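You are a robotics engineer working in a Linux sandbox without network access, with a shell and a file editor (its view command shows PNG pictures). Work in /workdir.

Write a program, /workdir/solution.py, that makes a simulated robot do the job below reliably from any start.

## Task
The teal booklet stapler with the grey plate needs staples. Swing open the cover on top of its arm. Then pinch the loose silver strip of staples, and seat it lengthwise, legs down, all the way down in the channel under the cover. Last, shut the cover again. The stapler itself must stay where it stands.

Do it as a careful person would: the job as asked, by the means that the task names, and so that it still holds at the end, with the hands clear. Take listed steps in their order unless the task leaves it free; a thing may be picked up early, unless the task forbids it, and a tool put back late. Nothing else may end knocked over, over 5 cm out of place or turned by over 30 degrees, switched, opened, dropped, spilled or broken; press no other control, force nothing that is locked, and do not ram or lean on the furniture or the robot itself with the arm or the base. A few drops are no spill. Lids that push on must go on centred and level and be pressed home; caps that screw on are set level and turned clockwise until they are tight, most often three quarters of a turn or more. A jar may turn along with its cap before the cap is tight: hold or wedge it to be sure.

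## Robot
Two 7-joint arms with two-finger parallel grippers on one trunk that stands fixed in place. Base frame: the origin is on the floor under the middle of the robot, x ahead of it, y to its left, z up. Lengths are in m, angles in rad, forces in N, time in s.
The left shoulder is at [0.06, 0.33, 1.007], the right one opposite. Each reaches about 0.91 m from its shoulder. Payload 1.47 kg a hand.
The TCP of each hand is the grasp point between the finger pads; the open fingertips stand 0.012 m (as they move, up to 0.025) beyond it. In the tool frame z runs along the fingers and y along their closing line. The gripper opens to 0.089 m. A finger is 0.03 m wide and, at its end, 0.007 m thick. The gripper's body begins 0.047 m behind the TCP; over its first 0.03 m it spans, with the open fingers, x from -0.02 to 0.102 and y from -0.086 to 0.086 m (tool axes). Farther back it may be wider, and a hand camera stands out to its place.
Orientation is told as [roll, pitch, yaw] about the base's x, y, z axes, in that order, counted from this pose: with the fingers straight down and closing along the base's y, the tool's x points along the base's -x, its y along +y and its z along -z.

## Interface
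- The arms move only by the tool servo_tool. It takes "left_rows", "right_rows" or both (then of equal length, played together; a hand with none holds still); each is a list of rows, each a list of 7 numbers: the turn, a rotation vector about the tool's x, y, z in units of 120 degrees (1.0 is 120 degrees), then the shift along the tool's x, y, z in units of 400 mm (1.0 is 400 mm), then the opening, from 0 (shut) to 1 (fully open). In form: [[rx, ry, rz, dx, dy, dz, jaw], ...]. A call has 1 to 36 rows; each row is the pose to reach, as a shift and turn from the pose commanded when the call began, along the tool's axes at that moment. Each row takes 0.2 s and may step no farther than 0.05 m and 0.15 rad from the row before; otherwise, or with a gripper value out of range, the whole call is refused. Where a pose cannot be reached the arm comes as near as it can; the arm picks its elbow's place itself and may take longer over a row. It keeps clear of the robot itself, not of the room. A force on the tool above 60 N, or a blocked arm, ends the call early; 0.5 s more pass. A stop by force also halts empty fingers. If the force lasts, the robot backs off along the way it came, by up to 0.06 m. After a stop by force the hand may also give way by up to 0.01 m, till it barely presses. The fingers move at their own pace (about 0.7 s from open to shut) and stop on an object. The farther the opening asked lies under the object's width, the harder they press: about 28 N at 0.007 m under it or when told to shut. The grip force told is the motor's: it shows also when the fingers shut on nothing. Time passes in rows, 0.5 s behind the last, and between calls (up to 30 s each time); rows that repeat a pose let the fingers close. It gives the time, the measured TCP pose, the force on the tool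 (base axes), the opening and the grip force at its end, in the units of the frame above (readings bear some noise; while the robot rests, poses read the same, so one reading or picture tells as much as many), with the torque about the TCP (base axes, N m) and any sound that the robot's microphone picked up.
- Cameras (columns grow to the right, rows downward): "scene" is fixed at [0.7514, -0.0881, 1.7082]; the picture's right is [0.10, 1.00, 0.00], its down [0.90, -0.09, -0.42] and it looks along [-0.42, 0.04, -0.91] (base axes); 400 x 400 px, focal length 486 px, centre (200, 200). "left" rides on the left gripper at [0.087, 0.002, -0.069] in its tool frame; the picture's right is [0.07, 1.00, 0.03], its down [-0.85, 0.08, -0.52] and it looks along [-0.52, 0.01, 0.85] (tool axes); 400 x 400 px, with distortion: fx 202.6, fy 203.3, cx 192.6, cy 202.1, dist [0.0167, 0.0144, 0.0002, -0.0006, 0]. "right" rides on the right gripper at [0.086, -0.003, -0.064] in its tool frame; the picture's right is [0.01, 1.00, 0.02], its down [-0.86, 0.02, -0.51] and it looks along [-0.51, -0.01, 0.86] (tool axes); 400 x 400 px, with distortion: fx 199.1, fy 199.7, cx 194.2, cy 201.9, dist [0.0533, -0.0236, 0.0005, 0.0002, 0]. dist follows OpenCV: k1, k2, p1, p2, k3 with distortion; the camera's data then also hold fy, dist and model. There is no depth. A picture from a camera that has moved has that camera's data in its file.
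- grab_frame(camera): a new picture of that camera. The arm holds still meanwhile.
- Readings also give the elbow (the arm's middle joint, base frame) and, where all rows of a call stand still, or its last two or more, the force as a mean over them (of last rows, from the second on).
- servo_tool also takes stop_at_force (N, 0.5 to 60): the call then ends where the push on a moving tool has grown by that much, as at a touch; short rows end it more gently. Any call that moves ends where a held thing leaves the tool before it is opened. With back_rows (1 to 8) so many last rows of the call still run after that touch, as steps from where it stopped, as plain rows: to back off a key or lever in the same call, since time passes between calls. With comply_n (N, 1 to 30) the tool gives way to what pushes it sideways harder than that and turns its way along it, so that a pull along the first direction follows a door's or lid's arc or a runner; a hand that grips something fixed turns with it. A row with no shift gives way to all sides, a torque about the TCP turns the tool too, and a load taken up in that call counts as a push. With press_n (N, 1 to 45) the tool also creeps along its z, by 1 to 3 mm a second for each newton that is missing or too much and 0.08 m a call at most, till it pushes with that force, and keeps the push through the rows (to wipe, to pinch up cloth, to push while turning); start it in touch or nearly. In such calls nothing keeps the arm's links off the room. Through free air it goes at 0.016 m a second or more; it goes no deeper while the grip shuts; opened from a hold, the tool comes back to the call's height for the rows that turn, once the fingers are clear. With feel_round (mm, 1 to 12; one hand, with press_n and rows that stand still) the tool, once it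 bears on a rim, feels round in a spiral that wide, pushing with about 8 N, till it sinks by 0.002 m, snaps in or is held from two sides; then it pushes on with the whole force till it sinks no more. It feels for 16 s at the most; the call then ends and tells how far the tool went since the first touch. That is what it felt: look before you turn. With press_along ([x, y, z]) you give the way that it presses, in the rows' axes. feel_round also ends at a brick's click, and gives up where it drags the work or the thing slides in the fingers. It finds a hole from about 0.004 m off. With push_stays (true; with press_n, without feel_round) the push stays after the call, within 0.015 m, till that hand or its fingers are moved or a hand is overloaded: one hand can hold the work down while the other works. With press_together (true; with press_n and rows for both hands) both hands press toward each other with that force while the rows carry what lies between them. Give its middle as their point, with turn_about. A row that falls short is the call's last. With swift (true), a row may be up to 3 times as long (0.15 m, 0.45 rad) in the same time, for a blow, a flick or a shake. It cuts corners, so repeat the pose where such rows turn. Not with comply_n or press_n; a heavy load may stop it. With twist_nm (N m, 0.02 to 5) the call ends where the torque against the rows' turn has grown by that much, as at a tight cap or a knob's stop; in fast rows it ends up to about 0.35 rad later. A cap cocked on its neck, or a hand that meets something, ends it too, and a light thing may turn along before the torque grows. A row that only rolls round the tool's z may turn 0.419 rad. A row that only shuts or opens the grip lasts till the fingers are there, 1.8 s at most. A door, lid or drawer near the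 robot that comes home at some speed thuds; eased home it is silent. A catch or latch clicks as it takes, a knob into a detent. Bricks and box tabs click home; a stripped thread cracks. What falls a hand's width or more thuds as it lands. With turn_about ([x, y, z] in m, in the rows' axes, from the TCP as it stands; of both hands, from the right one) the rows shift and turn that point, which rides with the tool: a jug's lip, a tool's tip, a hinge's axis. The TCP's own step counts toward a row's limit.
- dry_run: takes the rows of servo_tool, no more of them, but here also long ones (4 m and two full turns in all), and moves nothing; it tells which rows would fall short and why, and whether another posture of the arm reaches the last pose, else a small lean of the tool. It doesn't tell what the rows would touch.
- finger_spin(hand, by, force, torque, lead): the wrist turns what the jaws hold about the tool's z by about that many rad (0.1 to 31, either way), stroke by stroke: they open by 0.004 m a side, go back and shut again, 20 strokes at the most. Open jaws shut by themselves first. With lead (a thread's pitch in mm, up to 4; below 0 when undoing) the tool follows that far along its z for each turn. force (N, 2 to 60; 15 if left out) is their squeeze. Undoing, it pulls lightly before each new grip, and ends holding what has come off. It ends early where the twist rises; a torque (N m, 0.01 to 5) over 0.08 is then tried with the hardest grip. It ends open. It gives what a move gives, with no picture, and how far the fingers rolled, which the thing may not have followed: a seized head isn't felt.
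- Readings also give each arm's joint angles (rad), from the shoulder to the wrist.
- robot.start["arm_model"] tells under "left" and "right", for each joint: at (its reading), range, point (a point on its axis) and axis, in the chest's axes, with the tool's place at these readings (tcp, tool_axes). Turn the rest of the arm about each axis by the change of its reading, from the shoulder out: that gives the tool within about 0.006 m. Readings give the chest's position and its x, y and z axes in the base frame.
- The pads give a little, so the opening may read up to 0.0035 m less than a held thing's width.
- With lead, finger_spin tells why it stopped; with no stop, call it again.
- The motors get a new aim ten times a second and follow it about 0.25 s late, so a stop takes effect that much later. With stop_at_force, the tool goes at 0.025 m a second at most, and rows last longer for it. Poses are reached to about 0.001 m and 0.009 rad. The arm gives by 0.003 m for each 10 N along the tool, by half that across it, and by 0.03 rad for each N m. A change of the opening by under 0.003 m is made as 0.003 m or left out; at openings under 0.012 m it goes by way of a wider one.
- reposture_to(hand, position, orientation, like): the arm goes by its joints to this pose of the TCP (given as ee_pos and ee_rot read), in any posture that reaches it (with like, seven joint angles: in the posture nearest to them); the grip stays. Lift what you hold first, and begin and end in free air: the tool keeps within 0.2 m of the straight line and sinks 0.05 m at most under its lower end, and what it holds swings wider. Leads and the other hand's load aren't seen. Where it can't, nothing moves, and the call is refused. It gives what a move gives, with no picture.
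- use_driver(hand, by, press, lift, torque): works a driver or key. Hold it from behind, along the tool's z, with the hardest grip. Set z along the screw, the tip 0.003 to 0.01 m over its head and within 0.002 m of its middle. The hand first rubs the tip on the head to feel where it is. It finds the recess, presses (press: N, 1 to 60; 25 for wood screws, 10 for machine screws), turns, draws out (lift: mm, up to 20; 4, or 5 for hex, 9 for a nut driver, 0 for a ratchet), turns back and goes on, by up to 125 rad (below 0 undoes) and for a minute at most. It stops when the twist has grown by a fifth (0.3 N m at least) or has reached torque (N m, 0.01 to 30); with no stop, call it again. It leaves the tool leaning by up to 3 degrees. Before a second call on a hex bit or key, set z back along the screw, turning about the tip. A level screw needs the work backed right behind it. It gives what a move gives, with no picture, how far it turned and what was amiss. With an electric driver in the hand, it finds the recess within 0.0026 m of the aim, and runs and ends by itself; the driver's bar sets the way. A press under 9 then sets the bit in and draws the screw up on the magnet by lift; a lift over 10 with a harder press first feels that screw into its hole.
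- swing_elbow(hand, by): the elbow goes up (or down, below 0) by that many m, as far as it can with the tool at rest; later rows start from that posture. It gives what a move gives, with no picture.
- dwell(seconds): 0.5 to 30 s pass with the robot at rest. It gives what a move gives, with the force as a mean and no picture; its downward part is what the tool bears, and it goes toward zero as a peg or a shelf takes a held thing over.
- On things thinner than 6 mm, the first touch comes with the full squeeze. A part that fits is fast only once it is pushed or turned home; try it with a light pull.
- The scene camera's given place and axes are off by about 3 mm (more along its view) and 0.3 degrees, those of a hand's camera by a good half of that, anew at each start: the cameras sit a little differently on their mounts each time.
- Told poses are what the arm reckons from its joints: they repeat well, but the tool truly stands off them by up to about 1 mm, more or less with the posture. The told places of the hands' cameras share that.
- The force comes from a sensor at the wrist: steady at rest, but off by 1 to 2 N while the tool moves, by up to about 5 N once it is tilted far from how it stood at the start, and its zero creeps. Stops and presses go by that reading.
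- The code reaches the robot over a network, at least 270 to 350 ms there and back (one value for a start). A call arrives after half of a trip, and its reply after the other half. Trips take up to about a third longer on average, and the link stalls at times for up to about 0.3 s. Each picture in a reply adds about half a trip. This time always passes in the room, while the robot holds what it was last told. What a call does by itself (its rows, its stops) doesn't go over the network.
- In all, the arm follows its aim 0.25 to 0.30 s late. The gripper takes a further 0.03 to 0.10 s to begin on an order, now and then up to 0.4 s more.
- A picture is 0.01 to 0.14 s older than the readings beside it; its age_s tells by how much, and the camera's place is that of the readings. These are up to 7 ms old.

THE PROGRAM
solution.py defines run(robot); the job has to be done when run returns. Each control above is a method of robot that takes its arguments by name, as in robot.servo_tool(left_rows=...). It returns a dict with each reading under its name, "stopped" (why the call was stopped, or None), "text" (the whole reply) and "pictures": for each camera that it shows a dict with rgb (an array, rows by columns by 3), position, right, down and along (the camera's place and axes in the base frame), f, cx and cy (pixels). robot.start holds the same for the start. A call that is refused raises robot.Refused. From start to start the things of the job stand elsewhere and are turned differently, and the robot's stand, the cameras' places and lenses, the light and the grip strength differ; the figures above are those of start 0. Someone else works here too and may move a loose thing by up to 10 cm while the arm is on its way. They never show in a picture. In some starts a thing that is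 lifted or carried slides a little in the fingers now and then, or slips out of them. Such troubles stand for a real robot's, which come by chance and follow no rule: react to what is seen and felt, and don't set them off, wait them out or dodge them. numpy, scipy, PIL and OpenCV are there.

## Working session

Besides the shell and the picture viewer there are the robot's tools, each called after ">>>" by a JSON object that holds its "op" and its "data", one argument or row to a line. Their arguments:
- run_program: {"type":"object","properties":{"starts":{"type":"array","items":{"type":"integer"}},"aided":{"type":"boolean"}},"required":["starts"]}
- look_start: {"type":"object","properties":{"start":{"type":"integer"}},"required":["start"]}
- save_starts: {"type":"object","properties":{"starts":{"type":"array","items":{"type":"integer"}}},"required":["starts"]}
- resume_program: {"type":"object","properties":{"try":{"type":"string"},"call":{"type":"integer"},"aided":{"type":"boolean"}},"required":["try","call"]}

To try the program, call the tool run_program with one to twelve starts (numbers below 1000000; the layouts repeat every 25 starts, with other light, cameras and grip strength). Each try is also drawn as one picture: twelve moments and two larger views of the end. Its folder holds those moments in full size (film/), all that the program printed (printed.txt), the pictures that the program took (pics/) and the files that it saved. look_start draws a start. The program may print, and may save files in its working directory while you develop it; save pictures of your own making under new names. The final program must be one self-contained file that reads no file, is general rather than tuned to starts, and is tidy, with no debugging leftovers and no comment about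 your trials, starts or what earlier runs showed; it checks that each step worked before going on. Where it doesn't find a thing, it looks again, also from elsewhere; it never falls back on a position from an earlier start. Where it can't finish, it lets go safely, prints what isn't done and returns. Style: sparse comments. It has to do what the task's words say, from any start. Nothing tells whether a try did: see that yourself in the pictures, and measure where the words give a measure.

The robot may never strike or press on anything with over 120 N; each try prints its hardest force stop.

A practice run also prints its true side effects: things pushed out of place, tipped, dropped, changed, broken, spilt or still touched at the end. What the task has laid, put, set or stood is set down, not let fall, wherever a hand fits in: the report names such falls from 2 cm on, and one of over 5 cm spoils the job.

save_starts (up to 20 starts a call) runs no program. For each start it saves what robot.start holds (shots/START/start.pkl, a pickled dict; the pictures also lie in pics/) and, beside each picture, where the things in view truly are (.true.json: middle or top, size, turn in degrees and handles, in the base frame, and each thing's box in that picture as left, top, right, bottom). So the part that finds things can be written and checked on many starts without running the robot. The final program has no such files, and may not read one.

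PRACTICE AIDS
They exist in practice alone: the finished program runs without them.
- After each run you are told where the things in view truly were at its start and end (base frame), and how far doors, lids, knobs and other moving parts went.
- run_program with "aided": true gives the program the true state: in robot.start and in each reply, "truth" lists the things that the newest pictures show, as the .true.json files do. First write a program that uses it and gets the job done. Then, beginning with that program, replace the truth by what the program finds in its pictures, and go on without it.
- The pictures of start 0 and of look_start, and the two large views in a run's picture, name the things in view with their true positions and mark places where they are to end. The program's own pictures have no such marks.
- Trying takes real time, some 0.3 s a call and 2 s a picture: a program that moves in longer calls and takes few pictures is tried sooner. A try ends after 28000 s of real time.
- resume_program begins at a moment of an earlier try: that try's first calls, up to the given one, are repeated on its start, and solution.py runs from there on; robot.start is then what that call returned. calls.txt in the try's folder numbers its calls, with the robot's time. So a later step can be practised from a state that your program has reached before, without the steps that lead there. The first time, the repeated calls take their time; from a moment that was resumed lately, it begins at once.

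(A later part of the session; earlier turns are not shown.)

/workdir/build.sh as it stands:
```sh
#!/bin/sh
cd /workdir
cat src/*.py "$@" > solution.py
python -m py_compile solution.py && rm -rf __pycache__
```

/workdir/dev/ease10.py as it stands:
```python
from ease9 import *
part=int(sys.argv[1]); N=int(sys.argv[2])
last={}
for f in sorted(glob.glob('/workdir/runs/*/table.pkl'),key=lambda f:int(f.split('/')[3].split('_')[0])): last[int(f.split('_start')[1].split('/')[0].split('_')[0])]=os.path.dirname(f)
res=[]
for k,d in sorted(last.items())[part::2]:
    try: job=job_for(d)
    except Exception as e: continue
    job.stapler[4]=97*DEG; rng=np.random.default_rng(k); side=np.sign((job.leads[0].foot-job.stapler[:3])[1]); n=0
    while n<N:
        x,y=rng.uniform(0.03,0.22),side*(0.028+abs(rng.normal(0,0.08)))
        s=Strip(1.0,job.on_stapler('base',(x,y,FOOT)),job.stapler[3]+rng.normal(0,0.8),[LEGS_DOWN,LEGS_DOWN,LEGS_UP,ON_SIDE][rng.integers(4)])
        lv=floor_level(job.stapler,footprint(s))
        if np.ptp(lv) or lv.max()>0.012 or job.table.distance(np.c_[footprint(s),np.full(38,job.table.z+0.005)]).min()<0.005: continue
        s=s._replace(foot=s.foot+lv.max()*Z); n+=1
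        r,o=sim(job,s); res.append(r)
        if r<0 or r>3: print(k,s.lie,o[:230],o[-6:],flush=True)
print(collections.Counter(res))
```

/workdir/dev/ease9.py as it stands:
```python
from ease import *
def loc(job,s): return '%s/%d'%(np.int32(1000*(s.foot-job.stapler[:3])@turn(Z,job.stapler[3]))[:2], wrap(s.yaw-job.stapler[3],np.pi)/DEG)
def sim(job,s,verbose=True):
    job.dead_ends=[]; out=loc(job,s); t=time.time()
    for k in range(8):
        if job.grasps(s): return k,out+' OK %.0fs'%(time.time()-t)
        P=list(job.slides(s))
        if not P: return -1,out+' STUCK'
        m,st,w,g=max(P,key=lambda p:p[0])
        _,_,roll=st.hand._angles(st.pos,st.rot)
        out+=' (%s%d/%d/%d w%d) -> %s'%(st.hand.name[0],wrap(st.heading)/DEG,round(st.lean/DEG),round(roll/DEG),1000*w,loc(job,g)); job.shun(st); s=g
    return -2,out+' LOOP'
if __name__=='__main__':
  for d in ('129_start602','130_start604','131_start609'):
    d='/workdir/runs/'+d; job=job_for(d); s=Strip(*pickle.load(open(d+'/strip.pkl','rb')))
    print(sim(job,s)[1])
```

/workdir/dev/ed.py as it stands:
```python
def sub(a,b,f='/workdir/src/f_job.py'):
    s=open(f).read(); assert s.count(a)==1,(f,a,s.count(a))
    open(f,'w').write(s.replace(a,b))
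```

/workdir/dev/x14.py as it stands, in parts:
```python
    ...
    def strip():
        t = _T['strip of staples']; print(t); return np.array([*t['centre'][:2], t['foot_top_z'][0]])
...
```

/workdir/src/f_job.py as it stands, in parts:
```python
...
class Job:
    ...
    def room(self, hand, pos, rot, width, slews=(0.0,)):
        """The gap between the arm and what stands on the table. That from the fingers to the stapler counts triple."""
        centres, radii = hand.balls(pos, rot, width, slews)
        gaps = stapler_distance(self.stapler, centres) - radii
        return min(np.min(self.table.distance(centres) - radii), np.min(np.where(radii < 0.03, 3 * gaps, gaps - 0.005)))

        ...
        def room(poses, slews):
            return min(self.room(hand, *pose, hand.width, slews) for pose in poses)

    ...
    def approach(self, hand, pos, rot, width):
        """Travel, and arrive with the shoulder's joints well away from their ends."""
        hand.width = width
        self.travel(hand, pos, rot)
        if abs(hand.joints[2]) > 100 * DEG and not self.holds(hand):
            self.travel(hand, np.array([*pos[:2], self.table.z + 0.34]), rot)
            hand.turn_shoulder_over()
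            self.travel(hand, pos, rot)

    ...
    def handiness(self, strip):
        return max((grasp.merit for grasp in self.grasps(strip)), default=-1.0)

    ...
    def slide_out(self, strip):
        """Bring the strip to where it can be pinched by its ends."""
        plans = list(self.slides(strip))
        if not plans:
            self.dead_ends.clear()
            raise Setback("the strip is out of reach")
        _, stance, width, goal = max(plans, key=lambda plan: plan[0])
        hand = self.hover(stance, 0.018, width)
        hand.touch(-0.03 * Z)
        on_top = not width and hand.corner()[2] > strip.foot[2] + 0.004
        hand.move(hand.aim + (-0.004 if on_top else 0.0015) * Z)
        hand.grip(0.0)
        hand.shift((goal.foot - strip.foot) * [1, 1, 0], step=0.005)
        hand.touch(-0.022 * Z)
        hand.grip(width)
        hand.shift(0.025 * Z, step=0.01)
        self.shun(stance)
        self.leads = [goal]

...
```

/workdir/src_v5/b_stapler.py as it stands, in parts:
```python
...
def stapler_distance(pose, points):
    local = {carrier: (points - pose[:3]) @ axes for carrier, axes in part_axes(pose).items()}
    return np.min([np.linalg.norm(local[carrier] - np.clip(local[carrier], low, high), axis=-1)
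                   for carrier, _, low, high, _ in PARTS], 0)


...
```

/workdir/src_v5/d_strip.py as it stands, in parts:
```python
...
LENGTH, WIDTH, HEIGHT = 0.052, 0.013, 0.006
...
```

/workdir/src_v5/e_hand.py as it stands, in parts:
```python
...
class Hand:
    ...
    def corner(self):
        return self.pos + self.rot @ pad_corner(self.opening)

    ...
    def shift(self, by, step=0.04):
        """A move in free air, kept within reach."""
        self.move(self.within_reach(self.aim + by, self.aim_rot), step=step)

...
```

```bash
cd /workdir/dev && python - <<'E'
from ed import sub
sub('''            away = min(stapler_distance(self.stapler, goal.foot + 0.04 * Z), 0.08)
            worth = 0.5 * self.handiness(goal) + 4 * bare + 5 * away - 2 * length
''','''            margins = stapler_distance(self.stapler, goal.foot + 0.04 * Z), goal.foot[0] - self.stapler[0]
            visits = sum(np.linalg.norm((where - goal.foot)[:2]) < 0.06 for _, where, _ in self.dead_ends)
            worth = self.handiness(goal) / 2 + 4 * bare + 5 * np.minimum(margins, 0.08).sum() - length - visits / 4
''')
E
python ease9.py
(OMP_NUM_THREADS=1 timeout 560 python ease10.py 0 8 > o0.txt & OMP_NUM_THREADS=1 timeout 560 python ease10.py 1 8 > o1.txt; wait); cat o0.txt o1.txt; cd ..; ./build.sh dev/rec.py
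```

```text
[75 56]/-78 (l-10/-4/-20 w0) -> [ 75 176]/-78 OK 1s
[57 28]/-1 (l-93/-4/0 w0) -> [18 50]/-1 OK 0s
[ 87 149]/-52 (l-59/-17/0 w25) -> [147 253]/-52 OK 1s
4 on its side [63 98]/-30 (l-31/-17/0 w25) -> [42 85]/-30 (r-31/-17/0 w25) -> [ 81 108]/-30 (r-31/-17/0 w25) -> [146 108]/-30 (r58/17/0 w0) -> [202 140]/-30 OK 4s  OK 4s
304 legs up [56 60]/5 (r3/-17/0 w25) -> [44 82]/5 (r3/-17/0 w25) -> [19 82]/5 (l3/55/0 w25) -> [ 58 104]/5 (l3/55/0 w25) -> [ 80 117]/5 (r-26/-17/20 w0) -> [200 117]/5 OK 5s  OK 5s
307 legs down [188 232]/23 STUCK  STUCK
312 legs up [ 57 -66]/-7 (l62/35/0 w0) -> [ 57 -41]/-7 (l62/55/0 w0) -> [ 57 -66]/-7 (l62/45/0 w0) -> [ 57 -41]/-7 (l62/45/0 w0) -> [ 57 -66]/-7 (r62/35/0 w0) -> [ 57 -41]/-7 (l62/35/0 w0) -> [ 57 -66]/-7 (l62/55/0 w0) -> [ 57 -41]/-7 (r62/55 7 LOOP
315 legs up [218 138]/61 (l60/17/0 w25) -> [193 138]/61 (r60/17/0 w25) -> [154 116]/61 (r60/17/0 w25) -> [133 128]/61 (l-119/-17/0 w25) -> [ 43 128]/61 OK 8s  OK 8s
409 on its side [66 91]/-57 (r115/35/0 w0) -> [53 69]/-57 (l25/-17/0 w0) -> [28 69]/-57 (l-94/-4/-20 w0) -> [ 88 173]/-57 (l-64/55/0 w25) -> [208 173]/-57 OK 3s  OK 3s
504 legs up [64 89]/10 (r8/-17/0 w25) -> [39 89]/10 (r8/-17/0 w25) -> [52 68]/10 (l8/-17/0 w25) -> [30 80]/10 (l8/17/0 w25) -> [52 68]/10 (r8/17/0 w25) -> [30 80]/10 (l8/-17/0 w25) -> [52 93]/10 (r38/4/20 w0) -> [108 125]/10 (r8/4/20 w0) -> [ 0 LOOP
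511 legs up [47 44]/7 STUCK  STUCK
604 legs down [52 59]/-43 (r-45/35/0 w25) -> [31 72]/-43 (r-45/35/0 w25) -> [31 97]/-43 (r134/17/0 w25) -> [ 70 119]/-43 (r14/-4/20 w0) -> [190 119]/-43 OK 4s  OK 4s
604 on its side [ 61 124]/-47 (r131/45/0 w25) -> [ 36 124]/-47 (r131/35/0 w25) -> [126 124]/-47 (r-48/-17/0 w25) -> [138 146]/-47 (r-48/-17/0 w25) -> [138 171]/-47 (r71/45/20 w0) -> [203 171]/-47 OK 6s  OK 6s
Counter({0: 143, 1: 98, 2: 5, 4: 4, 5: 2, -1: 2, -2: 2})
15 legs up [215  52]/45 (r44/35/0 w25) -> [335  52]/45 (r44/35/0 w25) -> [347  73]/45 (r44/35/0 w25) -> [244 133]/45 (l44/17/0 w25) -> [304 237]/45 OK 10s OK 10s
518 legs up [115 127]/-39 (r-47/-17/0 w25) -> [137 114]/-39 (r-47/-17/0 w25) -> [124 136]/-39 (r42/17/0 w0) -> [180 168]/-39 (l-47/17/0 w25) -> [219 191]/-39 OK 5s  OK 5s
Counter({0: 166, 1: 84, 2: 3, 4: 2, 3: 1})
```

>>> {"op": "resume_program", "data": {
  "try": "128_start602",
  "call": 247
}}

```text
start 602: the program ran to its end; ended at 705 s after 133 calls; force stops 0; side effects: none; picture: runs/132_start602/film.png
truly, at the start (base frame, m): stapler cover middle [0.574, -0.035, 0.883], turned to 17.4 degrees (shut 0.0, open 100.0); strip of staples middle [0.562, 0.23, 0.8], turned -40.0 degrees; stapler magazine top [0.592, -0.032, 0.844], turned 98.0 degrees; stapler arm middle [0.592, -0.032, 0.843], turned to -0.0 degrees (shut 0.0, open 11.0); bottle of craft paint middle [0.64, -0.235, 0.847], turned -174.0 degrees
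truly, at the end (base frame, m): stapler cover middle [0.584, -0.037, 0.861], turned to -0.0 degrees (shut 0.0, open 100.0); strip of staples middle [78.098, 26.26, -100.0], turned 8.0 degrees; stapler magazine top [0.594, -0.035, 0.844], turned 98.0 degrees; blank mug middle [0.63, 0.416, 0.844], turned 1.0 degrees
truly, parts that move: stapler cover turns from 0 (shut) to 100 (open) degrees: 17.4 at the start, 0 to 100 on the way, -0 at the end; stapler arm turns from 0 (shut) to 11 (open) degrees: -0 at the start, -0 to -0 on the way, -0 at the end; postal scale tare button slides from 0 (shut) to 2 (open) mm: -0 at the start, -0 to -0 on the way, -0 at the end; tag punch lever turns from 0 (shut) to 22 (open) degrees: -0 at the start, -0 to -0 on the way, -0 at the end; embosser lever turns from 0 (shut) to 20 (open) degrees: -0 at the start, -0 to -0 on the way, -0 at the end; bag sealer time dial turns from -90 (shut) to 90 (open) degrees: -90 at the start, -90 to -90 on the way, -90 at the end
The stapler is loaded and shut.
```

>>> {"op": "resume_program", "data": {
  "try": "128_start604",
  "call": 238
}}

```text
start 604: the program ran to its end; ended at 1044 s after 306 calls; force stops 0; side effects: none; picture: runs/133_start604/film.png
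truly, at the start (base frame, m): stapler cover middle [0.579, -0.121, 0.873], turned to -0.0 degrees (shut 0.0, open 100.0); strip of staples middle [0.656, 0.19, 0.812], turned -148.0 degrees; stapler magazine top [0.588, -0.121, 0.857], turned 88.0 degrees; stapler arm middle [0.588, -0.121, 0.856], turned to -0.0 degrees (shut 0.0, open 11.0)
truly, at the end (base frame, m): stapler cover middle [0.58, -0.088, 0.873], turned to -0.0 degrees (shut 0.0, open 100.0); strip of staples middle [81.304, 13.445, -99.988], turned 116.0 degrees; stapler magazine top [0.584, -0.097, 0.857], turned 26.0 degrees; book middle [0.631, 0.397, 0.92], turned 124.0 degrees
truly, parts that move: stapler cover turns from 0 (shut) to 100 (open) degrees: -0 at the start, -0 to 97 on the way, -0 at the end; stapler arm turns from 0 (shut) to 11 (open) degrees: -0 at the start, -0 to 11 on the way, -0 at the end; embosser lever turns from 0 (shut) to 20 (open) degrees: -0 at the start, -0 to -0 on the way, -0 at the end; postal scale tare button slides from 0 (shut) to 2 (open) mm: -0 at the start, -0 to -0 on the way, -0 at the end; tag punch lever turns from 0 (shut) to 22 (open) degrees: -0 at the start, -0 to -0 on the way, -0 at the end
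Could not seat the strip: the hand met something.
The stapler is loaded and shut.
```

>>> {"op": "resume_program", "data": {
  "try": "128_start609",
  "call": 105
}}

```text
start 609: the program ran to its end; ended at 725 s after 309 calls; force stops 0; side effects: none; picture: runs/134_start609/film.png
truly, at the start (base frame, m): stapler cover middle [0.575, 0.037, 0.868], turned to -0.0 degrees (shut 0.0, open 100.0); strip of staples middle [0.664, 0.309, 0.807], turned -22.0 degrees; stapler magazine top [0.585, 0.035, 0.851], turned 83.0 degrees; bottle of hardener middle [0.525, 0.199, 0.883], turned -50.0 degrees; stapler arm middle [0.585, 0.035, 0.851], turned to -0.0 degrees (shut 0.0, open 11.0)
truly, at the end (base frame, m): stapler cover middle [0.575, 0.036, 0.868], turned to -0.0 degrees (shut 0.0, open 100.0); strip of staples middle [78.423, 25.262, -99.993], turned -7.0 degrees; stapler magazine top [0.585, 0.035, 0.851], turned 83.0 degrees; bottle of hardener middle [0.525, 0.199, 0.883], turned -50.0 degrees
truly, parts that move: stapler cover turns from 0 (shut) to 100 (open) degrees: -0 at the start, -0 to 96.9 on the way, -0 at the end; stapler arm turns from 0 (shut) to 11 (open) degrees: -0 at the start, -0 to -0 on the way, -0 at the end; embosser lever turns from 0 (shut) to 20 (open) degrees: -0 at the start, -0 to -0 on the way, -0 at the end; postal scale tare button slides from 0 (shut) to 2 (open) mm: -0 at the start, -0 to -0 on the way, -0 at the end; tag punch lever turns from 0 (shut) to 22 (open) degrees: -0 at the start, -0 to -0 on the way, -0 at the end
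The strip slipped from the fingers.
Could not seat the strip: the strip was not found.
The stapler is loaded and shut.
```

```bash
cd /workdir && grep -n "" runs/133_start604/log.txt | sed -n '30,215p' | grep -v dry_run | cut -c1-230 | sed 's/seat_strip\///; s/reach_strip\///'
```

```text
30:   afar [('0.53', [792.0, -26.0, 810.0], 8), ('0.51', [660.0, 598.0, 810.0], 16), ('0.48', [862.0, -36.0, 810.0], 156), ('0.43', [878.0, 250.0, 810.0], 0)]
32:30 t494.6 sight_strip/look_for_strip/hover/park/travel r10 p[ 360.3 -420.  1179.4] f[ 0.1 -0.2  0. ] op0.0890 q-16,-40,-2,120,3,85,-18
34:32 t496.1 sight_strip/look_for_strip/hover/park/travel r1 p[ 360.3 -419.4 1169.9] f[0.  0.2 0.3] op0.0890 q-16,-40,-2,122,3,84,-18
35:   arrived right slew 3 room 284 off [ 0.3  0.6 -0.1]
37:34 t499.5 sight_strip/look_for_strip/hover/approach/travel l10 p[ 591.7  329.9 1180.4] f[-0.1 -0.4  0.3] op0.0883 q-46,-8,33,99,32,68,-58
39:36 t502.9 sight_strip/look_for_strip/hover/approach/travel l10 p[ 583.7  568.7 1123.4] f[-0.5 -0.4  0. ] op0.0883 q-53,36,28,51,19,105,-99
41:38 t505.9 sight_strip/look_for_strip/hover/approach/travel l8 p[657.3 602.2 897.1] f[-0.3 -0.1  0. ] op0.0883 q-47,56,24,53,14,84,-108
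42:   arrived left slew -6 room 53 off [-2.   1.7 -0.8]
43:39 t505.9 sight_strip/look_for_strip grab_frame
44:   near r0.03 0.10 [657.  601.6 810.4] 176 legs down
46:41 t511.8 sight_strip/look_for_strip/hover/approach/travel l10 p[ 658.2  598.7 1016.7] f[-0.2 -0.4  0.2] op0.0883 q-44,28,17,78,16,64,-69
48:43 t514.3 sight_strip/look_for_strip/hover/approach/travel l6 p[ 669.8  599.7 1016.2] f[-0.3 -0.2  0.1] op0.0883 q-31,26,7,79,5,59,-27
49:   arrived left slew -3 room 66 off [-0.8  1.7 -0.6]
50:44 t514.3 sight_strip/look_for_strip grab_frame
51:   near r0.13 0.07 [759.4 599.6 810.4] 177 legs down
53:46 t528.6 sight_strip/look_for_strip/hover/park/travel l10 p[ 563.2  538.2 1169.4] f[-0.4  0.1  0.1] op0.0883 q-32,3,6,85,7,77,-25
55:48 t531.9 sight_strip/look_for_strip/hover/park/travel l9 p[ 360.   420.5 1170. ] f[-0.5  0.1  0.2] op0.0883 q-32,-41,6,122,11,85,-26
56:   arrived left slew -11 room 220 off [0.  0.5 0. ]
58:50 t536.0 sight_strip/look_for_strip/hover/approach/travel r10 p[ 562.6 -243.  1169.1] f[-0.5 -0.2  0.2] op0.0890 q-11,-5,20,94,-1,75,10
60:52 t540.1 sight_strip/look_for_strip/hover/approach/travel r10 p[ 653.1 -164.3 1015. ] f[-0.6  0.2  0.3] op0.0890 q-3,16,23,95,-14,55,25
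61:   arrived right slew -9 room 138 off [-0.  -0.8 -1.8]
62:53 t540.1 sight_strip/look_for_strip grab_frame
63:   near r0.13 0.33 [561.8 -91.7 810.4] 176 legs down
65:55 t559.2 sight_strip/look_for_strip/hover/approach/travel r10 p[575.9 -92.7 881.8] f[-0.1  0.1  0.2] op0.0890 q2,26,27,100,-14,57,34
66:   arrived right slew -9 room 15 off [-0.9 -1.  -1.1]
67:56 t559.2 sight_strip/look_for_strip grab_frame
68:   near r0.03 0.80 [562.2 -92.5 810.4] 176 legs down
70:58 t566.7 slide_out/hover/approach/travel r10 p[571.7 -83.  879.8] f[-0.3 -0.1 -1.4] op0.0250 q8,25,19,100,-5,56,92
72:60 t568.3 slide_out/hover/approach/travel r1 p[575.7 -81.5 877.5] f[-5.6 -2.6 19.7] op0.0250 q8,25,19,100,-5,55,92
73:   PRINT Could not seat the strip: the hand met something.
74:61 t570.0 withdraw/relax r4 p[575.9 -82.4 878.9] f[-1.3  1.8  0.4] op0.0250 q8,25,19,100,-5,56,92
75:62 t572.0 withdraw/grip r1 p[575.2 -83.3 875.6] f[-0.1  0.1  0.5] op0.0368 q8,26,19,100,-5,56,92
76:63 t573.5 withdraw r3 p[575.8 -84.7 905.9] f[-0.3  0.1  0.2] op0.0368 q8,23,19,98,-4,60,91
78:65 t577.0 withdraw/park/travel r10 p[ 560.7 -108.6 1169.3] f[-0.1  0.1  0.4] op0.0368 q11,23,18,53,-5,105,86
80:67 t580.3 withdraw/park/travel r10 p[ 405.8 -348.3 1169.3] f[-0.8  0.2 -0.1] op0.0368 q-3,-31,1,115,-2,85,11
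82:69 t582.4 withdraw/park/travel r4 p[ 359.7 -420.1 1169.6] f[-0.3  0.5  0.6] op0.0368 q-2,-41,-11,122,-4,84,-11
83:   arrived right slew -4 room 300 off [-0.3 -0.1 -0.4]
84:70 t585.2 find_things/survey l6 p[ 400.   211.  1170.1] f[0.  0.1 0.4] op0.0883 q-29,-40,31,116,20,85,-1 r6 p[ 399.5 -210.3 1168.9] f[-0.4  0.   0.2] op0.0890 q3,-33,13,117,3,81,15
85:71 t586.9 find_things/survey l4 p[ 359.7  350.5 1179.9] f[-0.2  0.   0.5] op0.0883 q-27,-56,9,134,18,74,-20 r4 p[ 360.2  -70.5 1178.4] f[ 0.  -0.7  0.4] op0.0890 q4,-38,32,119,3,69,35
86:72 t586.9 find_things/survey grab_frame
87:73 t586.9 find_things/survey grab_frame
88:74 t590.0 find_things/survey l4 p[ 360.1  210.5 1180.3] f[-0.1  0.4  0.1] op0.0883 q-25,-60,26,130,25,76,-4 r4 p[ 359.8 -210.6 1179. ] f[-0.6 -0.1  0.6] op0.0890 q8,-51,13,132,1,70,18
89:75 t590.0 find_things/survey grab_frame
90:76 t590.0 find_things/survey grab_frame
91:77 t592.8 find_things/survey l4 p[ 361.1   71.1 1180.1] f[-0.1  0.5 -0.3] op0.0883 q-28,-57,43,117,31,78,12 r4 p[ 359.6 -350.2 1179.4] f[-0.4  0.2  0.4] op0.0890 q6,-56,-6,135,-5,71,1
92:78 t592.8 find_things/survey grab_frame
93:79 t592.8 find_things/survey grab_frame
94:80 t596.2 find_things/survey l3 p[ 461.    70.2 1179.1] f[-0.1  0.1  0.1] op0.0883 q-42,-43,54,108,29,69,10 r3 p[ 459.3 -351.6 1180.1] f[-0.3 -0.1  0.3] op0.0890 q7,-37,-7,126,-5,61,1
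95:81 t596.2 find_things/survey grab_frame
96:82 t596.2 find_things/survey grab_frame
97:83 t599.7 find_things/survey l4 p[ 460.3  210.  1179.9] f[-0.3  0.1  0.2] op0.0883 q-38,-45,37,120,28,68,-6 r4 p[ 460.  -211.1 1178.7] f[-0.5 -0.3  0.4] op0.0890 q9,-32,9,122,-4,61,19
98:84 t599.7 find_things/survey grab_frame
99:85 t599.7 find_things/survey grab_frame
100:86 t602.5 find_things/survey l4 p[ 459.3  349.7 1179.5] f[-0.2 -0.4 -0.3] op0.0883 q-39,-40,22,124,25,66,-23 r4 p[ 460.   -71.7 1178.6] f[-0.2 -0.5  0.4] op0.0890 q8,-20,26,110,-9,63,38
101:87 t602.5 find_things/survey grab_frame
102:88 t602.5 find_things/survey grab_frame
103:89 t605.9 find_things/survey l3 p[ 559.9  350.4 1179. ] f[-0.4  0.  -0.2] op0.0883 q-44,-21,33,110,18,59,-15 r3 p[ 559.3  -70.6 1179.4] f[-0.1 -0.3  0.1] op0.0890 q5,-2,27,95,-17,63,37
104:90 t605.9 find_things/survey grab_frame
105:91 t605.9 find_things/survey grab_frame
106:92 t609.5 find_things/survey l4 p[ 560.8  211.3 1179.3] f[-0.1  0.1 -0.1] op0.0883 q-43,-22,48,107,15,59,3 r4 p[ 559.8 -211.1 1179.3] f[-0.5  0.1  0.4] op0.0890 q0,-14,14,108,-5,57,16
107:93 t609.5 find_things/survey grab_frame
108:94 t609.5 find_things/survey grab_frame
109:95 t612.5 find_things/survey l4 p[ 561.6   71.3 1179.3] f[ 0.3  0.2 -0.2] op0.0883 q-58,-17,79,94,5,62,23 r4 p[ 560.2 -351.1 1179.5] f[-0.5 -0.8  0.5] op0.0890 q-3,-17,1,111,2,56,-4
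110:96 t612.5 find_things/survey grab_frame
111:97 t612.5 find_things/survey grab_frame
112:   fit [544.  -14.9 858.5 -63.5  97. ] d [-0.3  0.3 -3.5  0.5 -1. ] ag 0.82 
113:   afar [('0.47', [638.0, 598.0, 811.0], 16), ('0.42', [794.0, -28.0, 811.0], 156), ('0.40', [846.0, -244.0, 811.0], 12), ('0.39', [872.0, 250.0, 811.0], 12)]
115:99 t627.4 sight_strip/look_for_strip/hover/park/travel r10 p[ 359.9 -420.2 1169.7] f[-0.3  0.   0.1] op0.0890 q-7,-41,-8,122,-2,84,-14
116:   arrived right slew -2 room 435 off [-0.1 -0.2 -0.3]
118:101 t631.0 sight_strip/look_for_strip/hover/approach/travel l10 p[ 568.7  -92.5 1091.2] f[ 0.   0.  -0.4] op0.0883 q-104,-35,123,68,30,74,-4
119:102 t632.5 sight_strip/look_for_strip/hover/approach/travel swing_elbow q-117,-28,147,69,14,71,3
121:104 t635.2 sight_strip/look_for_strip/hover/approach/travel l7 p[572.8 -96.1 886. ] f[-0.5  0.5  0.2] op0.0883 q-117,-34,153,93,18,40,1
122:   arrived left slew -11 room 15 off [ 1.4  1.8 -0.8]
124:106 t638.5 sight_strip/look_for_strip/hover/approach/travel l10 p[ 573.5  -96.5 1149.7] f[0.  0.2 0.2] op0.0883 q-124,-35,149,47,16,85,4
126:108 t640.0 sight_strip/look_for_strip/hover/approach/travel l1 p[ 573.4  -96.5 1149.7] f[ 0.1 -0.1 -0.2] op0.0883 q-124,-35,149,47,16,85,4
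127:   arrived left slew -6 room 160 off [ 2.   1.4 -0.8]
128:109 t644.8 sight_strip/look_for_strip/hover/approach reposture_to q56,34,-29,48,15,84,4
130:111 t648.1 sight_strip/look_for_strip/hover/approach/travel l10 p[573.2 -97.4 916.3] f[-0.1 -0.1  0.4] op0.0883 q63,32,-28,91,16,43,1
132:113 t649.7 sight_strip/look_for_strip/hover/approach/travel l1 p[573.2 -97.6 886.4] f[ 0.1  0.2 -0.1] op0.0883 q62,34,-26,93,17,40,0
133:   arrived left slew -10 room 15 off [ 1.8  0.3 -0.4]
134:114 t649.7 sight_strip/look_for_strip grab_frame
135:   near r0.03 -0.05 [548.3 -70.5 810.5] 111 on its side
137:116 t656.6 sight_strip/look_for_strip/hover/park/travel l10 p[ 572.5  -97.6 1169.1] f[ 0.4 -0.1 -0.3] op0.0883 q51,38,-25,37,14,90,5
139:118 t659.9 sight_strip/look_for_strip/hover/park/travel l10 p[ 461.2  174.6 1169.8] f[ 0.4  0.1 -0.6] op0.0883 q63,-24,-30,108,-18,78,21
141:120 t663.1 sight_strip/look_for_strip/hover/park/travel l10 p[ 361.5  420.3 1169.6] f[0.2 0.3 0.1] op0.0883 q45,-55,-31,120,-31,94,17
142:   arrived left slew 32 room 216 off [ 1.5  0.3 -0.4]
143:121 t666.0 sight_strip/look_for_strip/hover/park/unwind reposture_to q-48,-43,15,121,19,88,-35
145:123 t669.4 sight_strip/look_for_strip/hover/approach/travel r10 p[ 496.  -205.6 1169.4] f[-0.5  0.1  0.5] op0.0890 q4,-16,9,105,4,75,-6
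147:125 t672.6 sight_strip/look_for_strip/hover/approach/travel r10 p[ 571.8  -88.1 1040.7] f[-0.3 -0.1  0.1] op0.0890 q9,4,16,105,1,54,-5
149:127 t674.3 sight_strip/look_for_strip/hover/approach/travel r1 p[ 571.4  -88.5 1016. ] f[-0.2 -0.1  0.2] op0.0890 q9,5,16,109,0,50,-5
150:   arrived right slew 0 room 66 off [ 0.  -1.3 -0.8]
151:128 t674.3 sight_strip/look_for_strip grab_frame
152:   near r0.13 0.73 [586.8 -37.9 810.5] 116 legs down
154:130 t694.8 slide_out/hover/park/travel r10 p[ 511.  -183.3 1168.1] f[0.4 0.  0. ] op0.0890 q5,-13,10,102,4,74,-6
156:132 t698.1 slide_out/hover/park/travel r10 p[ 360.3 -420.8 1169.2] f[ 0.  -0.1  0.1] op0.0890 q-6,-41,-8,122,-2,83,-14
158:134 t699.6 slide_out/hover/park/travel r1 p[ 360.3 -420.7 1169.5] f[ 0.  -0.1  0.4] op0.0890 q-6,-41,-8,122,-2,84,-14
159:   arrived right slew -2 room 436 off [ 0.3 -0.7 -0.5]
161:136 t703.4 slide_out/hover/approach/travel l10 p[ 467.   182.8 1170.1] f[-0.4  0.1 -0.2] op0.0000 q-51,-27,52,98,21,89,-1
163:138 t706.8 slide_out/hover/approach/travel l10 p[ 563.5  -13.  1086.2] f[ 0.1 -0.1  0. ] op0.0000 q-108,-41,112,61,37,94,13
164:139 t708.6 slide_out/hover/approach/travel swing_elbow q-127,-28,153,63,11,88,25
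166:141 t711.6 slide_out/hover/approach/travel l8 p[601.1 -39.1 862.5] f[-0.3  0.   0.2] op0.0000 q-125,-43,151,79,20,60,20
167:   arrived left slew -11 room 12 off [ 1.2 -0.3  1.5]
169:143 t715.0 slide_out/hover/approach/travel l10 p[ 562.4  -13.3 1151.5] f[-0.4 -0.4  0.4] op0.0000 q-132,-39,146,34,21,107,23
171:145 t716.9 slide_out/hover/approach/travel l3 p[ 562.6  -12.8 1151. ] f[-0.4  0.1 -0.2] op0.0000 q-133,-40,146,33,21,107,23
172:   arrived left slew -6 room 124 off [0.7 0.1 0.5]
173:146 t721.9 slide_out/hover/approach reposture_to q47,38,-32,35,19,106,24
175:148 t725.1 slide_out/hover/approach/travel l10 p[591.9 -32.5 918.4] f[-0.5  0.4  0.2] op0.0000 q56,38,-31,78,18,67,21
177:150 t726.8 slide_out/hover/approach/travel l2 p[599.2 -37.8 861.3] f[0.  0.1 0.4] op0.0000 q55,43,-29,79,20,60,20
178:   arrived left slew -11 room 10 off [-0.7  1.   0.3]
179:151 t732.5 slide_out/touch l31 p[599.4 -38.2 840.7] f[-0.5  0.   0.4] op0.0000 q55,44,-28,80,21,58,20 ## stopped in row 24 (left hand): the force on the tool changed by as much as was asked; the commande
180:152 t733.6 slide_out l1 p[598.7 -37.7 841.7] f[-0.2  0.4  0.2] op0.0000 q55,44,-28,80,21,58,20
181:153 t734.8 slide_out/grip l1 p[598.8 -37.8 841.7] f[-0.3  0.1  0. ] op0.0000 q55,44,-28,80,21,58,20
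182:154 t740.7 slide_out l25 p[706.1  16.2 841.6] f[-0.5  0.1  0.1] op0.0000 q37,61,-25,48,21,71,15
183:155 t743.8 slide_out/touch l23 p[706.4  16.2 834.9] f[-0.4  0.2  0.6] op0.0000 q37,62,-25,48,21,70,15 ## stopped in row 11 (left hand): the force on the tool changed by as much as was asked; the commande
184:156 t744.9 slide_out/grip l1 p[706.6  16.2 834.9] f[-0.3  0.1  0.3] op0.0000 q37,62,-25,48,21,70,15
185:157 t746.5 slide_out l3 p[706.5  15.6 860.7] f[-0.2  0.   0.5] op0.0000 q37,61,-25,46,21,74,15
187:159 t750.0 sight_strip/look_for_strip/hover/park/travel l10 p[ 611.9   61.4 1118.6] f[-0.6  0.3  0.6] op0.0000 q41,33,-27,50,13,96,16
189:161 t753.4 sight_strip/look_for_strip/hover/park/travel l10 p[ 467.1  257.1 1171. ] f[-0.5  0.2 -0.1] op0.0000 q50,-21,-29,104,-14,86,20
191:163 t756.4 sight_strip/look_for_strip/hover/park/travel l8 p[ 357.6  419.5 1171.3] f[ 0.   0.1 -0.3] op0.0000 q39,-52,-29,120,-27,93,13
192:   arrived left slew 28 room 215 off [-2.4 -0.5  1.3]
193:164 t759.2 sight_strip/look_for_strip/hover/park/unwind reposture_to q-48,-43,15,121,19,88,-34
195:166 t763.2 sight_strip/look_for_strip/hover/approach/travel r10 p[ 517.  -215.  1169.5] f[-0.3 -0.1  0.5] op0.0890 q3,-19,10,112,4,63,-1
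197:168 t767.3 sight_strip/look_for_strip/hover/approach/travel r10 p[ 691.7   13.8 1170.5] f[-0.1 -0.1  0.3] op0.0890 q16,27,19,64,-14,56,9
199:170 t770.7 sight_strip/look_for_strip/hover/approach/travel r10 p[691.1  13.1 897.8] f[0.  0.4 0.5] op0.0890 q18,34,11,97,-22,16,19
200:   arrived right slew -15 room 13 off [-0.7 -1.4 -0.3]
201:171 t770.7 sight_strip/look_for_strip grab_frame
202:   near r0.03 -0.19 [674.9  10.2 810.5] 87 on its side
204:173 t777.0 sight_strip/look_for_strip/hover/park/travel r10 p[ 691.8   14.7 1168.9] f[-0.5  0.3  0.4] op0.0890 q17,27,18,64,-13,56,9
206:175 t780.4 sight_strip/look_for_strip/hover/park/travel r10 p[ 516.6 -214.2 1169.7] f[0.  0.8 0. ] op0.0890 q4,-19,9,112,3,63,-1
208:177 t783.8 sight_strip/look_for_strip/hover/park/travel r10 p[ 359.6 -420.4 1169.1] f[-0.4  0.5  0.2] op0.0890 q-7,-41,-8,122,-2,84,-14
209:   arrived right slew -2 room 436 off [-0.4 -0.4 -0.9]
211:179 t787.9 sight_strip/look_for_strip/hover/approach/travel l10 p[ 518.4  214.6 1170.2] f[-0.1  0.3 -0.4] op0.0890 q-46,-20,47,101,19,78,-16
213:181 t791.1 sight_strip/look_for_strip/hover/approach/travel l10 p[ 673.    24.5 1119.9] f[ 0.3 -0.2  0.2] op0.0890 q1,42,54,49,-36,84,9
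214:182 t792.8 sight_strip/look_for_strip/hover/approach/travel swing_elbow q12,36,26,50,-15,79,2
```

View /workdir/runs/133_start604/film.png

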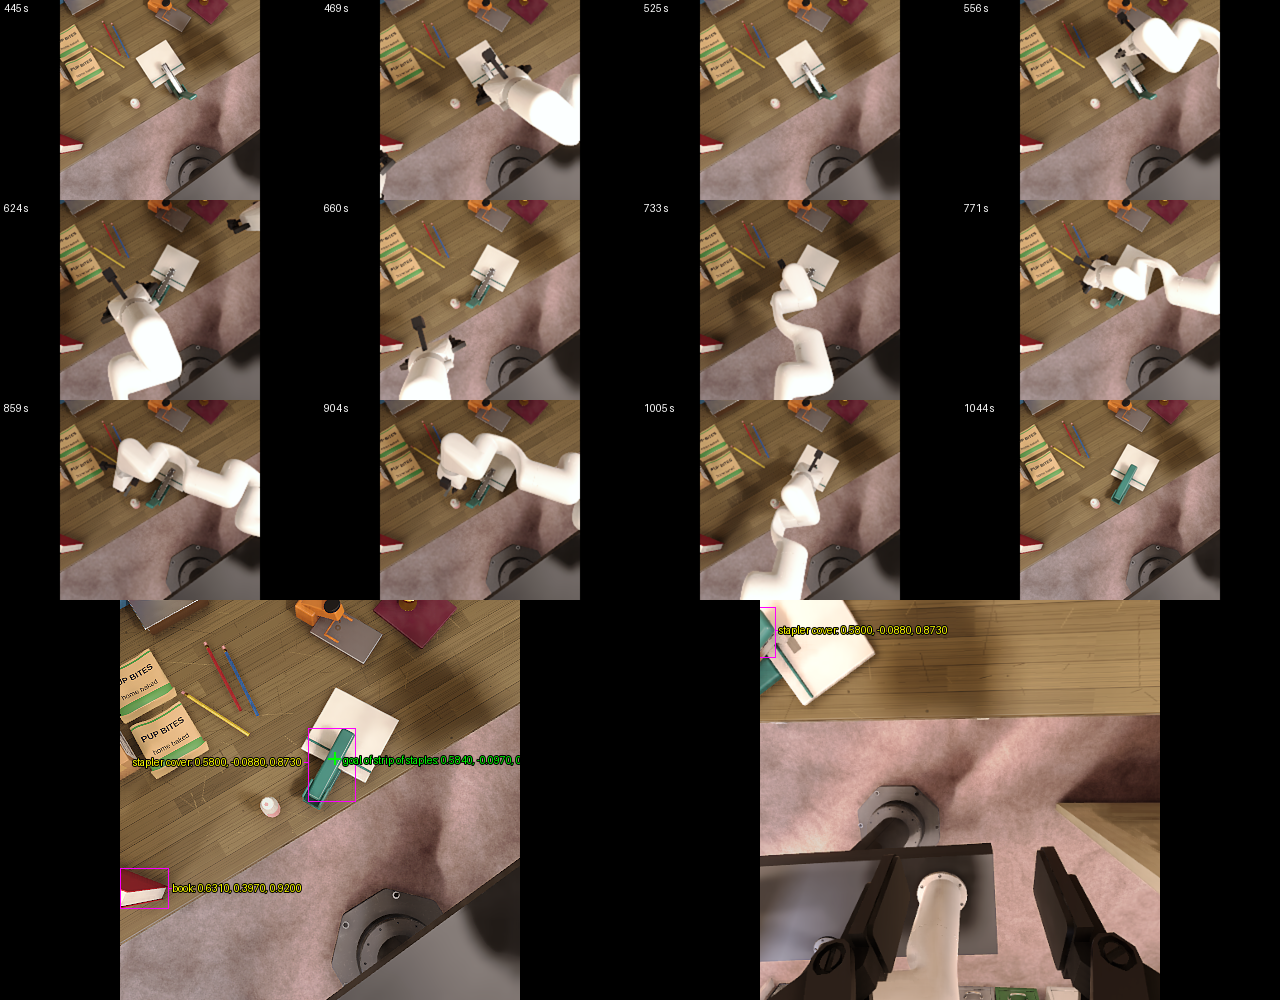

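```bash
cd /workdir/dev && python - <<'E'
from ed import sub
sub('''        """Travel, and arrive with the shoulder's joints well away from their ends."""
        hand.width = width
''','''        """Set the opening in free air, travel, and arrive with the shoulder's joints well away from their ends."""
        rooms = [self.room(hand, hand.aim, hand.aim_rot, each, []) for each in np.linspace(hand.width, width, 12)]
        if min(rooms) < min(rooms[0], 0.015):
            hand.shift(0.04 * Z, step=0.02)
        hand.width = width
''')
sub("on_top = not width and hand.corner()[2] > strip.foot[2] + 0.004","on_top = not width and hand.pos[2] > stance.pos[2] - HEIGHT / 2")
E
cd ..; grep -n "" runs/134_start609/log.txt | sed -n '30,400p' | grep -v "dry_run\|travel\|survey\|arrived" | cut -c1-200 | sed 's/seat_strip\///; s/reach_strip\///' | head -90
```

```text
30:   afar [('0.96', [604.0, 184.0, 805.0], 120), ('0.49', [792.0, 150.0, 805.0], 148), ('0.47', [764.0, 422.0, 805.0], 172), ('0.47', [856.0, 134.0, 805.0], 148)]
48:43 t249.4 sight_strip/look_for_strip/hover/approach reposture_to q33,31,-35,48,18,105,7
54:48 t254.0 sight_strip/look_for_strip grab_frame
55:   near r0.03 0.88 [603.9 184.1 805.2] 121 legs down
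61:53 t269.1 slide_out/touch l31 p[609.8 175.5 832.6] f[ 0.  -0.2  0. ] op0.0245 q37,40,-23,85,4,71,-44 ## stopped in row 28 (left hand): the force on the tool changed by as muc
62:54 t270.2 slide_out l1 p[609.2 176.  833.8] f[ 0.6  0.1 -0.1] op0.0245 q37,40,-23,85,4,71,-44
63:55 t271.4 slide_out/grip l1 p[609.2 176.  833.7] f[ 0.5  0.2 -0.1] op0.0129 q37,40,-23,85,4,71,-44
64:56 t276.1 slide_out l19 p[691.5 210.7 833.8] f[ 0.4  0.1 -0.3] op0.0129 q25,57,-21,55,5,82,-49
65:57 t277.7 slide_out/touch l23 p[691.7 211.1 833.8] f[0.3 0.  0.1] op0.0129 q25,57,-21,55,5,82,-49 ## stopped in row 4 (left hand): the force on the tool changed by as much as
66:58 t279.0 slide_out/grip l1 p[691.7 211.1 833.7] f[ 0.4  0.1 -0.3] op0.0248 q25,57,-21,55,5,82,-49
67:59 t280.4 slide_out l3 p[691.7 211.3 858.4] f[ 0.1 -0.6  0. ] op0.0248 q25,56,-21,52,5,85,-49
80:71 t292.1 sight_strip/look_for_strip grab_frame
81:   near r0.03 0.71 [686.6 220.5 805.2] 122 legs down
87:76 t297.6 reach_strip grab_frame
88:   near r0.02 0.72 [686.8 220.5 805.2] 122 legs down
89:   groove 0.002 (1, 0)
90:   groove 0.000 (-1, 0)
91:   grasp left merit 2.83 heading 32 lean 35 chan 0.92
92:77 t301.1 carry/lift_strip/lift_strip/settle l1 p[684.6 218.2 840.7] f[ 0.5  0.5 -0.2] op0.0643 q30,30,-18,109,-43,24,85
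93:78 t302.2 carry/lift_strip/lift_strip/settle l1 p[685.3 219.5 840.5] f[ 0.2  0.4 -0.2] op0.0643 q30,30,-18,108,-43,24,85
94:79 t303.3 carry/lift_strip/lift_strip/settle l1 p[685.3 219.4 840.5] f[ 0.3  0.3 -0.1] op0.0643 q30,30,-18,108,-43,24,85
95:80 t307.3 carry/lift_strip/lift_strip/touch l19 p[684.8 218.6 829.4] f[0.4 0.1 0.2] op0.0643 q30,31,-18,108,-44,23,86 ## stopped in row 16 (left hand): the force on the tool changed by a
96:81 t308.3 carry/lift_strip/lift_strip l1 p[684.2 219.  833.1] f[ 0.6  0.3 -0.3] op0.0643 q30,31,-18,109,-44,23,86
97:82 t309.8 carry/lift_strip/lift_strip/grip l1 p[684.5 219.  833.5] f[ 0.4  0.2 -0.5] op0.0520 q30,31,-18,109,-44,23,86
98:83 t311.2 carry/lift_strip/lift_strip l3 p[684.2 219.3 853.1] f[ 0.1  0.2 -0.5] op0.0520 q30,28,-17,109,-42,26,84
111:   PRINT The strip slipped from the fingers.
115:98 t327.9 fetch_from_channel grab_frame
116:   fit [498.8  45.9 852.7  -6.9  96.2] d [-0.7 -0.5 -0.5  0.   0. ] ag 0.81 
117:99 t331.4 fetch_from_channel/rake_forward/settle l6 p[535.3  46.6 893.6] f[ 0.3  0.5 -0.3] op0.0000 q-13,15,38,123,43,33,-112
118:100 t337.4 fetch_from_channel/rake_forward/touch l24 p[539.4  45.7 872.6] f[0.6 0.8 0.4] op0.0000 q-12,19,37,123,43,30,-113 ## stopped in row 24 (left hand): the force on the tool chang
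119:   over_floor -0.7
120:101 t338.4 fetch_from_channel/rake_forward l1 p[539.4  45.6 873.6] f[ 0.5  0.5 -0.1] op0.0000 q-12,18,38,123,43,30,-113
121:102 t340.9 fetch_from_channel/rake_forward l8 p[554.   44.2 876.3] f[ 0.3  0.2 -0.2] op0.0000 q-11,20,36,120,40,31,-111
122:103 t344.6 fetch_from_channel/rake_forward l14 p[551.6  44.6 890.2] f[ 0.4  0.6 -0.5] op0.0000 q-12,18,36,120,40,33,-110
123:104 t346.2 fetch_from_channel l4 p[582.8  34.8 891.1] f[ 0.7  0.8 -0.4] op0.0819 q-9,24,34,112,34,34,-106
124:105 t350.9 fetch_from_channel/touch l21 p[585.8  34.3 875. ] f[0.1 0.6 0.3] op0.0819 q-8,26,34,112,34,32,-107 ## stopped in row 19 (left hand): the force on the tool changed by as much 
125:   over_floor 1.2
126:106 t352.5 fetch_from_channel l1 p[585.2  36.  877.9] f[ 0.6  0.5 -0.3] op0.0748 q-9,26,34,112,34,32,-107
127:107 t354.1 fetch_from_channel l1 p[585.   37.2 879.6] f[ 0.4  0.3 -0.1] op0.0680 q-9,25,34,112,34,33,-107
128:108 t355.7 fetch_from_channel l1 p[585.2  37.3 880.7] f[0.4 0.7 0. ] op0.0609 q-9,25,34,112,34,33,-107
129:109 t357.3 fetch_from_channel l1 p[585.   38.4 881.8] f[ 0.4  0.4 -0.6] op0.0541 q-9,25,34,112,34,33,-107
130:110 t358.4 fetch_from_channel l1 p[584.4  39.4 883.4] f[ 0.8  0.6 -0.6] op0.0469 q-9,25,34,113,35,33,-107
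131:111 t360.7 fetch_from_channel l7 p[579.2  39.9 912.7] f[ 0.5  0.6 -0.6] op0.0469 q-10,21,34,113,35,37,-106
135:114 t362.5 fetch_from_channel grab_frame
136:   fit [498.8  45.6 852.4  -6.8  96.2] d [ 0.  -0.3 -0.3  0.   0.1] ag 0.81 
137:115 t365.1 fetch_from_channel/rake_forward/settle l6 p[536.   46.2 892.6] f[ 0.5  0.7 -0.1] op0.0000 q-13,15,38,123,43,33,-112
138:116 t366.2 fetch_from_channel/rake_forward/settle l1 p[535.4  46.8 892.4] f[0.6 0.5 0. ] op0.0000 q-13,15,38,123,43,33,-112
139:117 t371.8 fetch_from_channel/rake_forward/touch l24 p[538.5  45.8 872.7] f[0.7 0.4 0.1] op0.0000 q-12,18,38,123,43,30,-114 ## stopped in row 24 (left hand): the force on the tool chang
140:   over_floor -0.1
141:118 t372.9 fetch_from_channel/rake_forward l1 p[538.4  45.8 873.4] f[ 0.5  0.6 -0.5] op0.0000 q-12,18,38,123,43,30,-114
142:119 t375.4 fetch_from_channel/rake_forward l8 p[552.9  43.7 876.7] f[ 0.3  0.2 -0.5] op0.0000 q-11,20,36,120,40,31,-112
143:120 t379.0 fetch_from_channel/rake_forward l14 p[550.   44.5 889.8] f[ 0.3  0.5 -0.6] op0.0000 q-12,18,36,120,40,33,-111
144:121 t380.7 fetch_from_channel l4 p[583.1  34.  890.4] f[0.2 0.5 0. ] op0.0816 q-9,24,34,112,34,34,-107
145:122 t385.2 fetch_from_channel/touch l21 p[586.1  33.7 875.2] f[0.1 0.9 1. ] op0.0816 q-8,26,34,112,34,32,-107 ## stopped in row 19 (left hand): the force on the tool changed by as much 
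146:   over_floor 1.6
147:123 t386.8 fetch_from_channel l1 p[585.4  35.6 878.1] f[ 0.3  0.2 -0.3] op0.0748 q-9,26,34,112,34,32,-107
148:124 t388.4 fetch_from_channel l1 p[584.6  36.4 880.3] f[0.6 0.5 0.1] op0.0677 q-9,25,34,112,35,32,-107
149:125 t390.0 fetch_from_channel l1 p[584.4  37.8 881.1] f[ 0.6  0.5 -0.6] op0.0609 q-9,25,34,113,35,33,-108
150:126 t391.7 fetch_from_channel l1 p[584.9  38.5 882.2] f[ 0.5  0.4 -0.3] op0.0537 q-9,25,34,112,35,33,-108
151:127 t393.3 fetch_from_channel l1 p[585.1  38.5 883.4] f[ 0.5  0.6 -0.5] op0.0469 q-9,25,34,112,35,33,-107
152:128 t395.5 fetch_from_channel l7 p[578.7  39.9 912.6] f[ 0.6  0.5 -0.7] op0.0469 q-10,20,34,113,35,36,-106
156:131 t397.3 fetch_from_channel grab_frame
157:   fit [499.   45.5 852.2  -6.8  96.3] d [ 0.2 -0.1 -0.2 -0.   0. ] ag 0.75 
158:132 t400.1 fetch_from_channel/rake_forward/settle l6 p[535.6  46.3 892.4] f[ 0.1  0.2 -0.4] op0.0000 q-13,15,38,123,43,33,-112
159:133 t405.5 fetch_from_channel/rake_forward/touch l24 p[539.   45.5 873. ] f[ 0.4  0.6 -0.2] op0.0000 q-12,19,38,123,43,30,-114 ## stopped in row 23 (left hand): the force on the tool ch
160:   over_floor 0.3
161:134 t406.6 fetch_from_channel/rake_forward l1 p[538.9  45.3 873.9] f[ 0.3  0.4 -0.3] op0.0000 q-12,18,38,123,43,30,-113
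162:135 t409.0 fetch_from_channel/rake_forward l8 p[554.   43.3 877. ] f[ 0.3  0.6 -0.2] op0.0000 q-11,20,36,119,40,31,-111
163:136 t412.7 fetch_from_channel/rake_forward l14 p[550.5  44.3 890.2] f[ 0.7  0.6 -0.4] op0.0000 q-12,18,36,120,40,33,-111
164:137 t414.4 fetch_from_channel l4 p[583.1  34.5 890.9] f[ 0.1  0.4 -0.4] op0.0819 q-9,24,34,112,34,34,-107
165:138 t418.7 fetch_from_channel/touch l21 p[585.5  33.5 875.5] f[0.4 0.4 0.1] op0.0819 q-8,26,34,112,34,32,-107 ## stopped in row 18 (left hand): the force on the tool changed by as much 
166:   over_floor 2.2
167:139 t420.4 fetch_from_channel l1 p[584.9  35.3 878.1] f[ 0.6  0.5 -0.6] op0.0748 q-9,26,34,112,34,32,-107
168:140 t421.4 fetch_from_channel l1 p[585.4  37.  880.2] f[ 0.6  0.8 -0.5] op0.0680 q-9,25,34,112,34,33,-107
169:141 t422.5 fetch_from_channel l1 p[585.2  37.  881.2] f[ 0.4  0.7 -0.4] op0.0609 q-9,25,34,112,34,33,-107
170:142 t424.1 fetch_from_channel l1 p[585.4  38.3 882.3] f[ 0.4  0.1 -0.5] op0.0541 q-9,25,34,112,34,33,-107
171:143 t425.7 fetch_from_channel l1 p[584.5  38.9 883.5] f[ 0.6  0.4 -0.6] op0.0469 q-9,25,34,112,35,33,-107
172:144 t428.0 fetch_from_channel l7 p[578.6  40.1 913. ] f[ 0.5  0.9 -0.5] op0.0469 q-10,21,34,113,35,37,-106
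188:158 t449.0 sight_strip/look_for_strip grab_frame
189:   near r0.13 0.24 [608.3 -13.8 815.7] 81 on its side
190:   PRINT Could not seat the strip: the strip was not found.
226:   fit [499.5  46.  852.5  -6.8  97.3] d [ 3.   0.1 -4.5  1.2 -0.7] ag 0.81 
227:   afar [('0.87', [752.0, 202.0, 805.0], 44), ('0.50', [878.0, -172.0, 805.0], 0), ('0.47', [792.0, 150.0, 805.0], 148), ('0.45', [856.0, 134.0, 805.0], 148)]
238:201 t533.9 sight_strip/look_for_strip grab_frame
239:   near r0.03 0.75 [753.2 201.3 804.5] 42 legs down
244:205 t540.0 reach_strip grab_frame
245:   near r0.02 0.74 [753.6 201.4 804.5] 42 legs down
246:   groove 0.232 (1, 0)
247:   groove 0.311 (-1, 0)
251:208 t544.0 reach_strip grab_frame
```

```bash
cd /workdir; sed -n '98,114p' runs/134_start609/log.txt | cut -c1-330; ./build.sh dev/rec.py
```

```text
83 t311.2 seat_strip/carry/lift_strip/lift_strip l3 p[684.2 219.3 853.1] f[ 0.1  0.2 -0.5] op0.0520 q30,28,-17,109,-42,26,84
84 t311.2 seat_strip/carry/lay_in/travel dry_run
85 t313.4 seat_strip/carry/lay_in/travel l2 p[684.3 218.8 910.4] f[-0.1  0.7 -0.4] op0.0520 q29,22,-15,107,-38,32,77
86 t313.4 seat_strip/carry/lay_in/travel dry_run
87 t315.1 seat_strip/carry/lay_in/travel l2 p[683.9 219.2 967.5] f[0.2 0.5 0. ] op0.0520 q28,18,-14,105,-35,39,71
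88 t315.1 seat_strip/carry/lay_in/travel dry_run
89 t316.6 seat_strip/carry/lay_in/travel l2 p[675.1 202.2 967.2] f[0.5 0.3 0.1] op0.0520 q26,15,-12,110,-34,32,61
90 t316.6 seat_strip/carry/lay_in/travel dry_run
91 t318.2 seat_strip/carry/lay_in/travel l2 p[665.9 185.6 967.3] f[ 0.4  0.5 -0.2] op0.0520 q23,12,-8,114,-31,25,47
92 t318.2 seat_strip/carry/lay_in/travel dry_run
93 t322.2 seat_strip/carry/lay_in/travel l10 p[620.   99.8 966.7] f[ 0.2  0.1 -0.5] op0.0520 q-4,10,26,120,28,21,-60
94 t322.2 seat_strip/carry/lay_in/travel dry_run
95 t324.5 seat_strip/carry/lay_in/travel l10 p[597.9  57.  967.8] f[ 0.3  0.5 -0.6] op0.0452 q-10,14,32,112,34,37,-92 ## stopped in row 6 (left hand): the held thing left the tool; the commanded pose is now the measured one
   PRINT The strip slipped from the fingers.
96 t324.5 seat_strip/fetch_from_channel/approach/travel dry_run
97 t327.9 seat_strip/fetch_from_channel/approach/travel l5 p[587.2  40.2 922.6] f[ 0.3  0.3 -0.3] op0.0000 q-10,21,34,111,34,38,-104
   arrived left slew -22 room 39 off [1.2 0.2 1.2]
```

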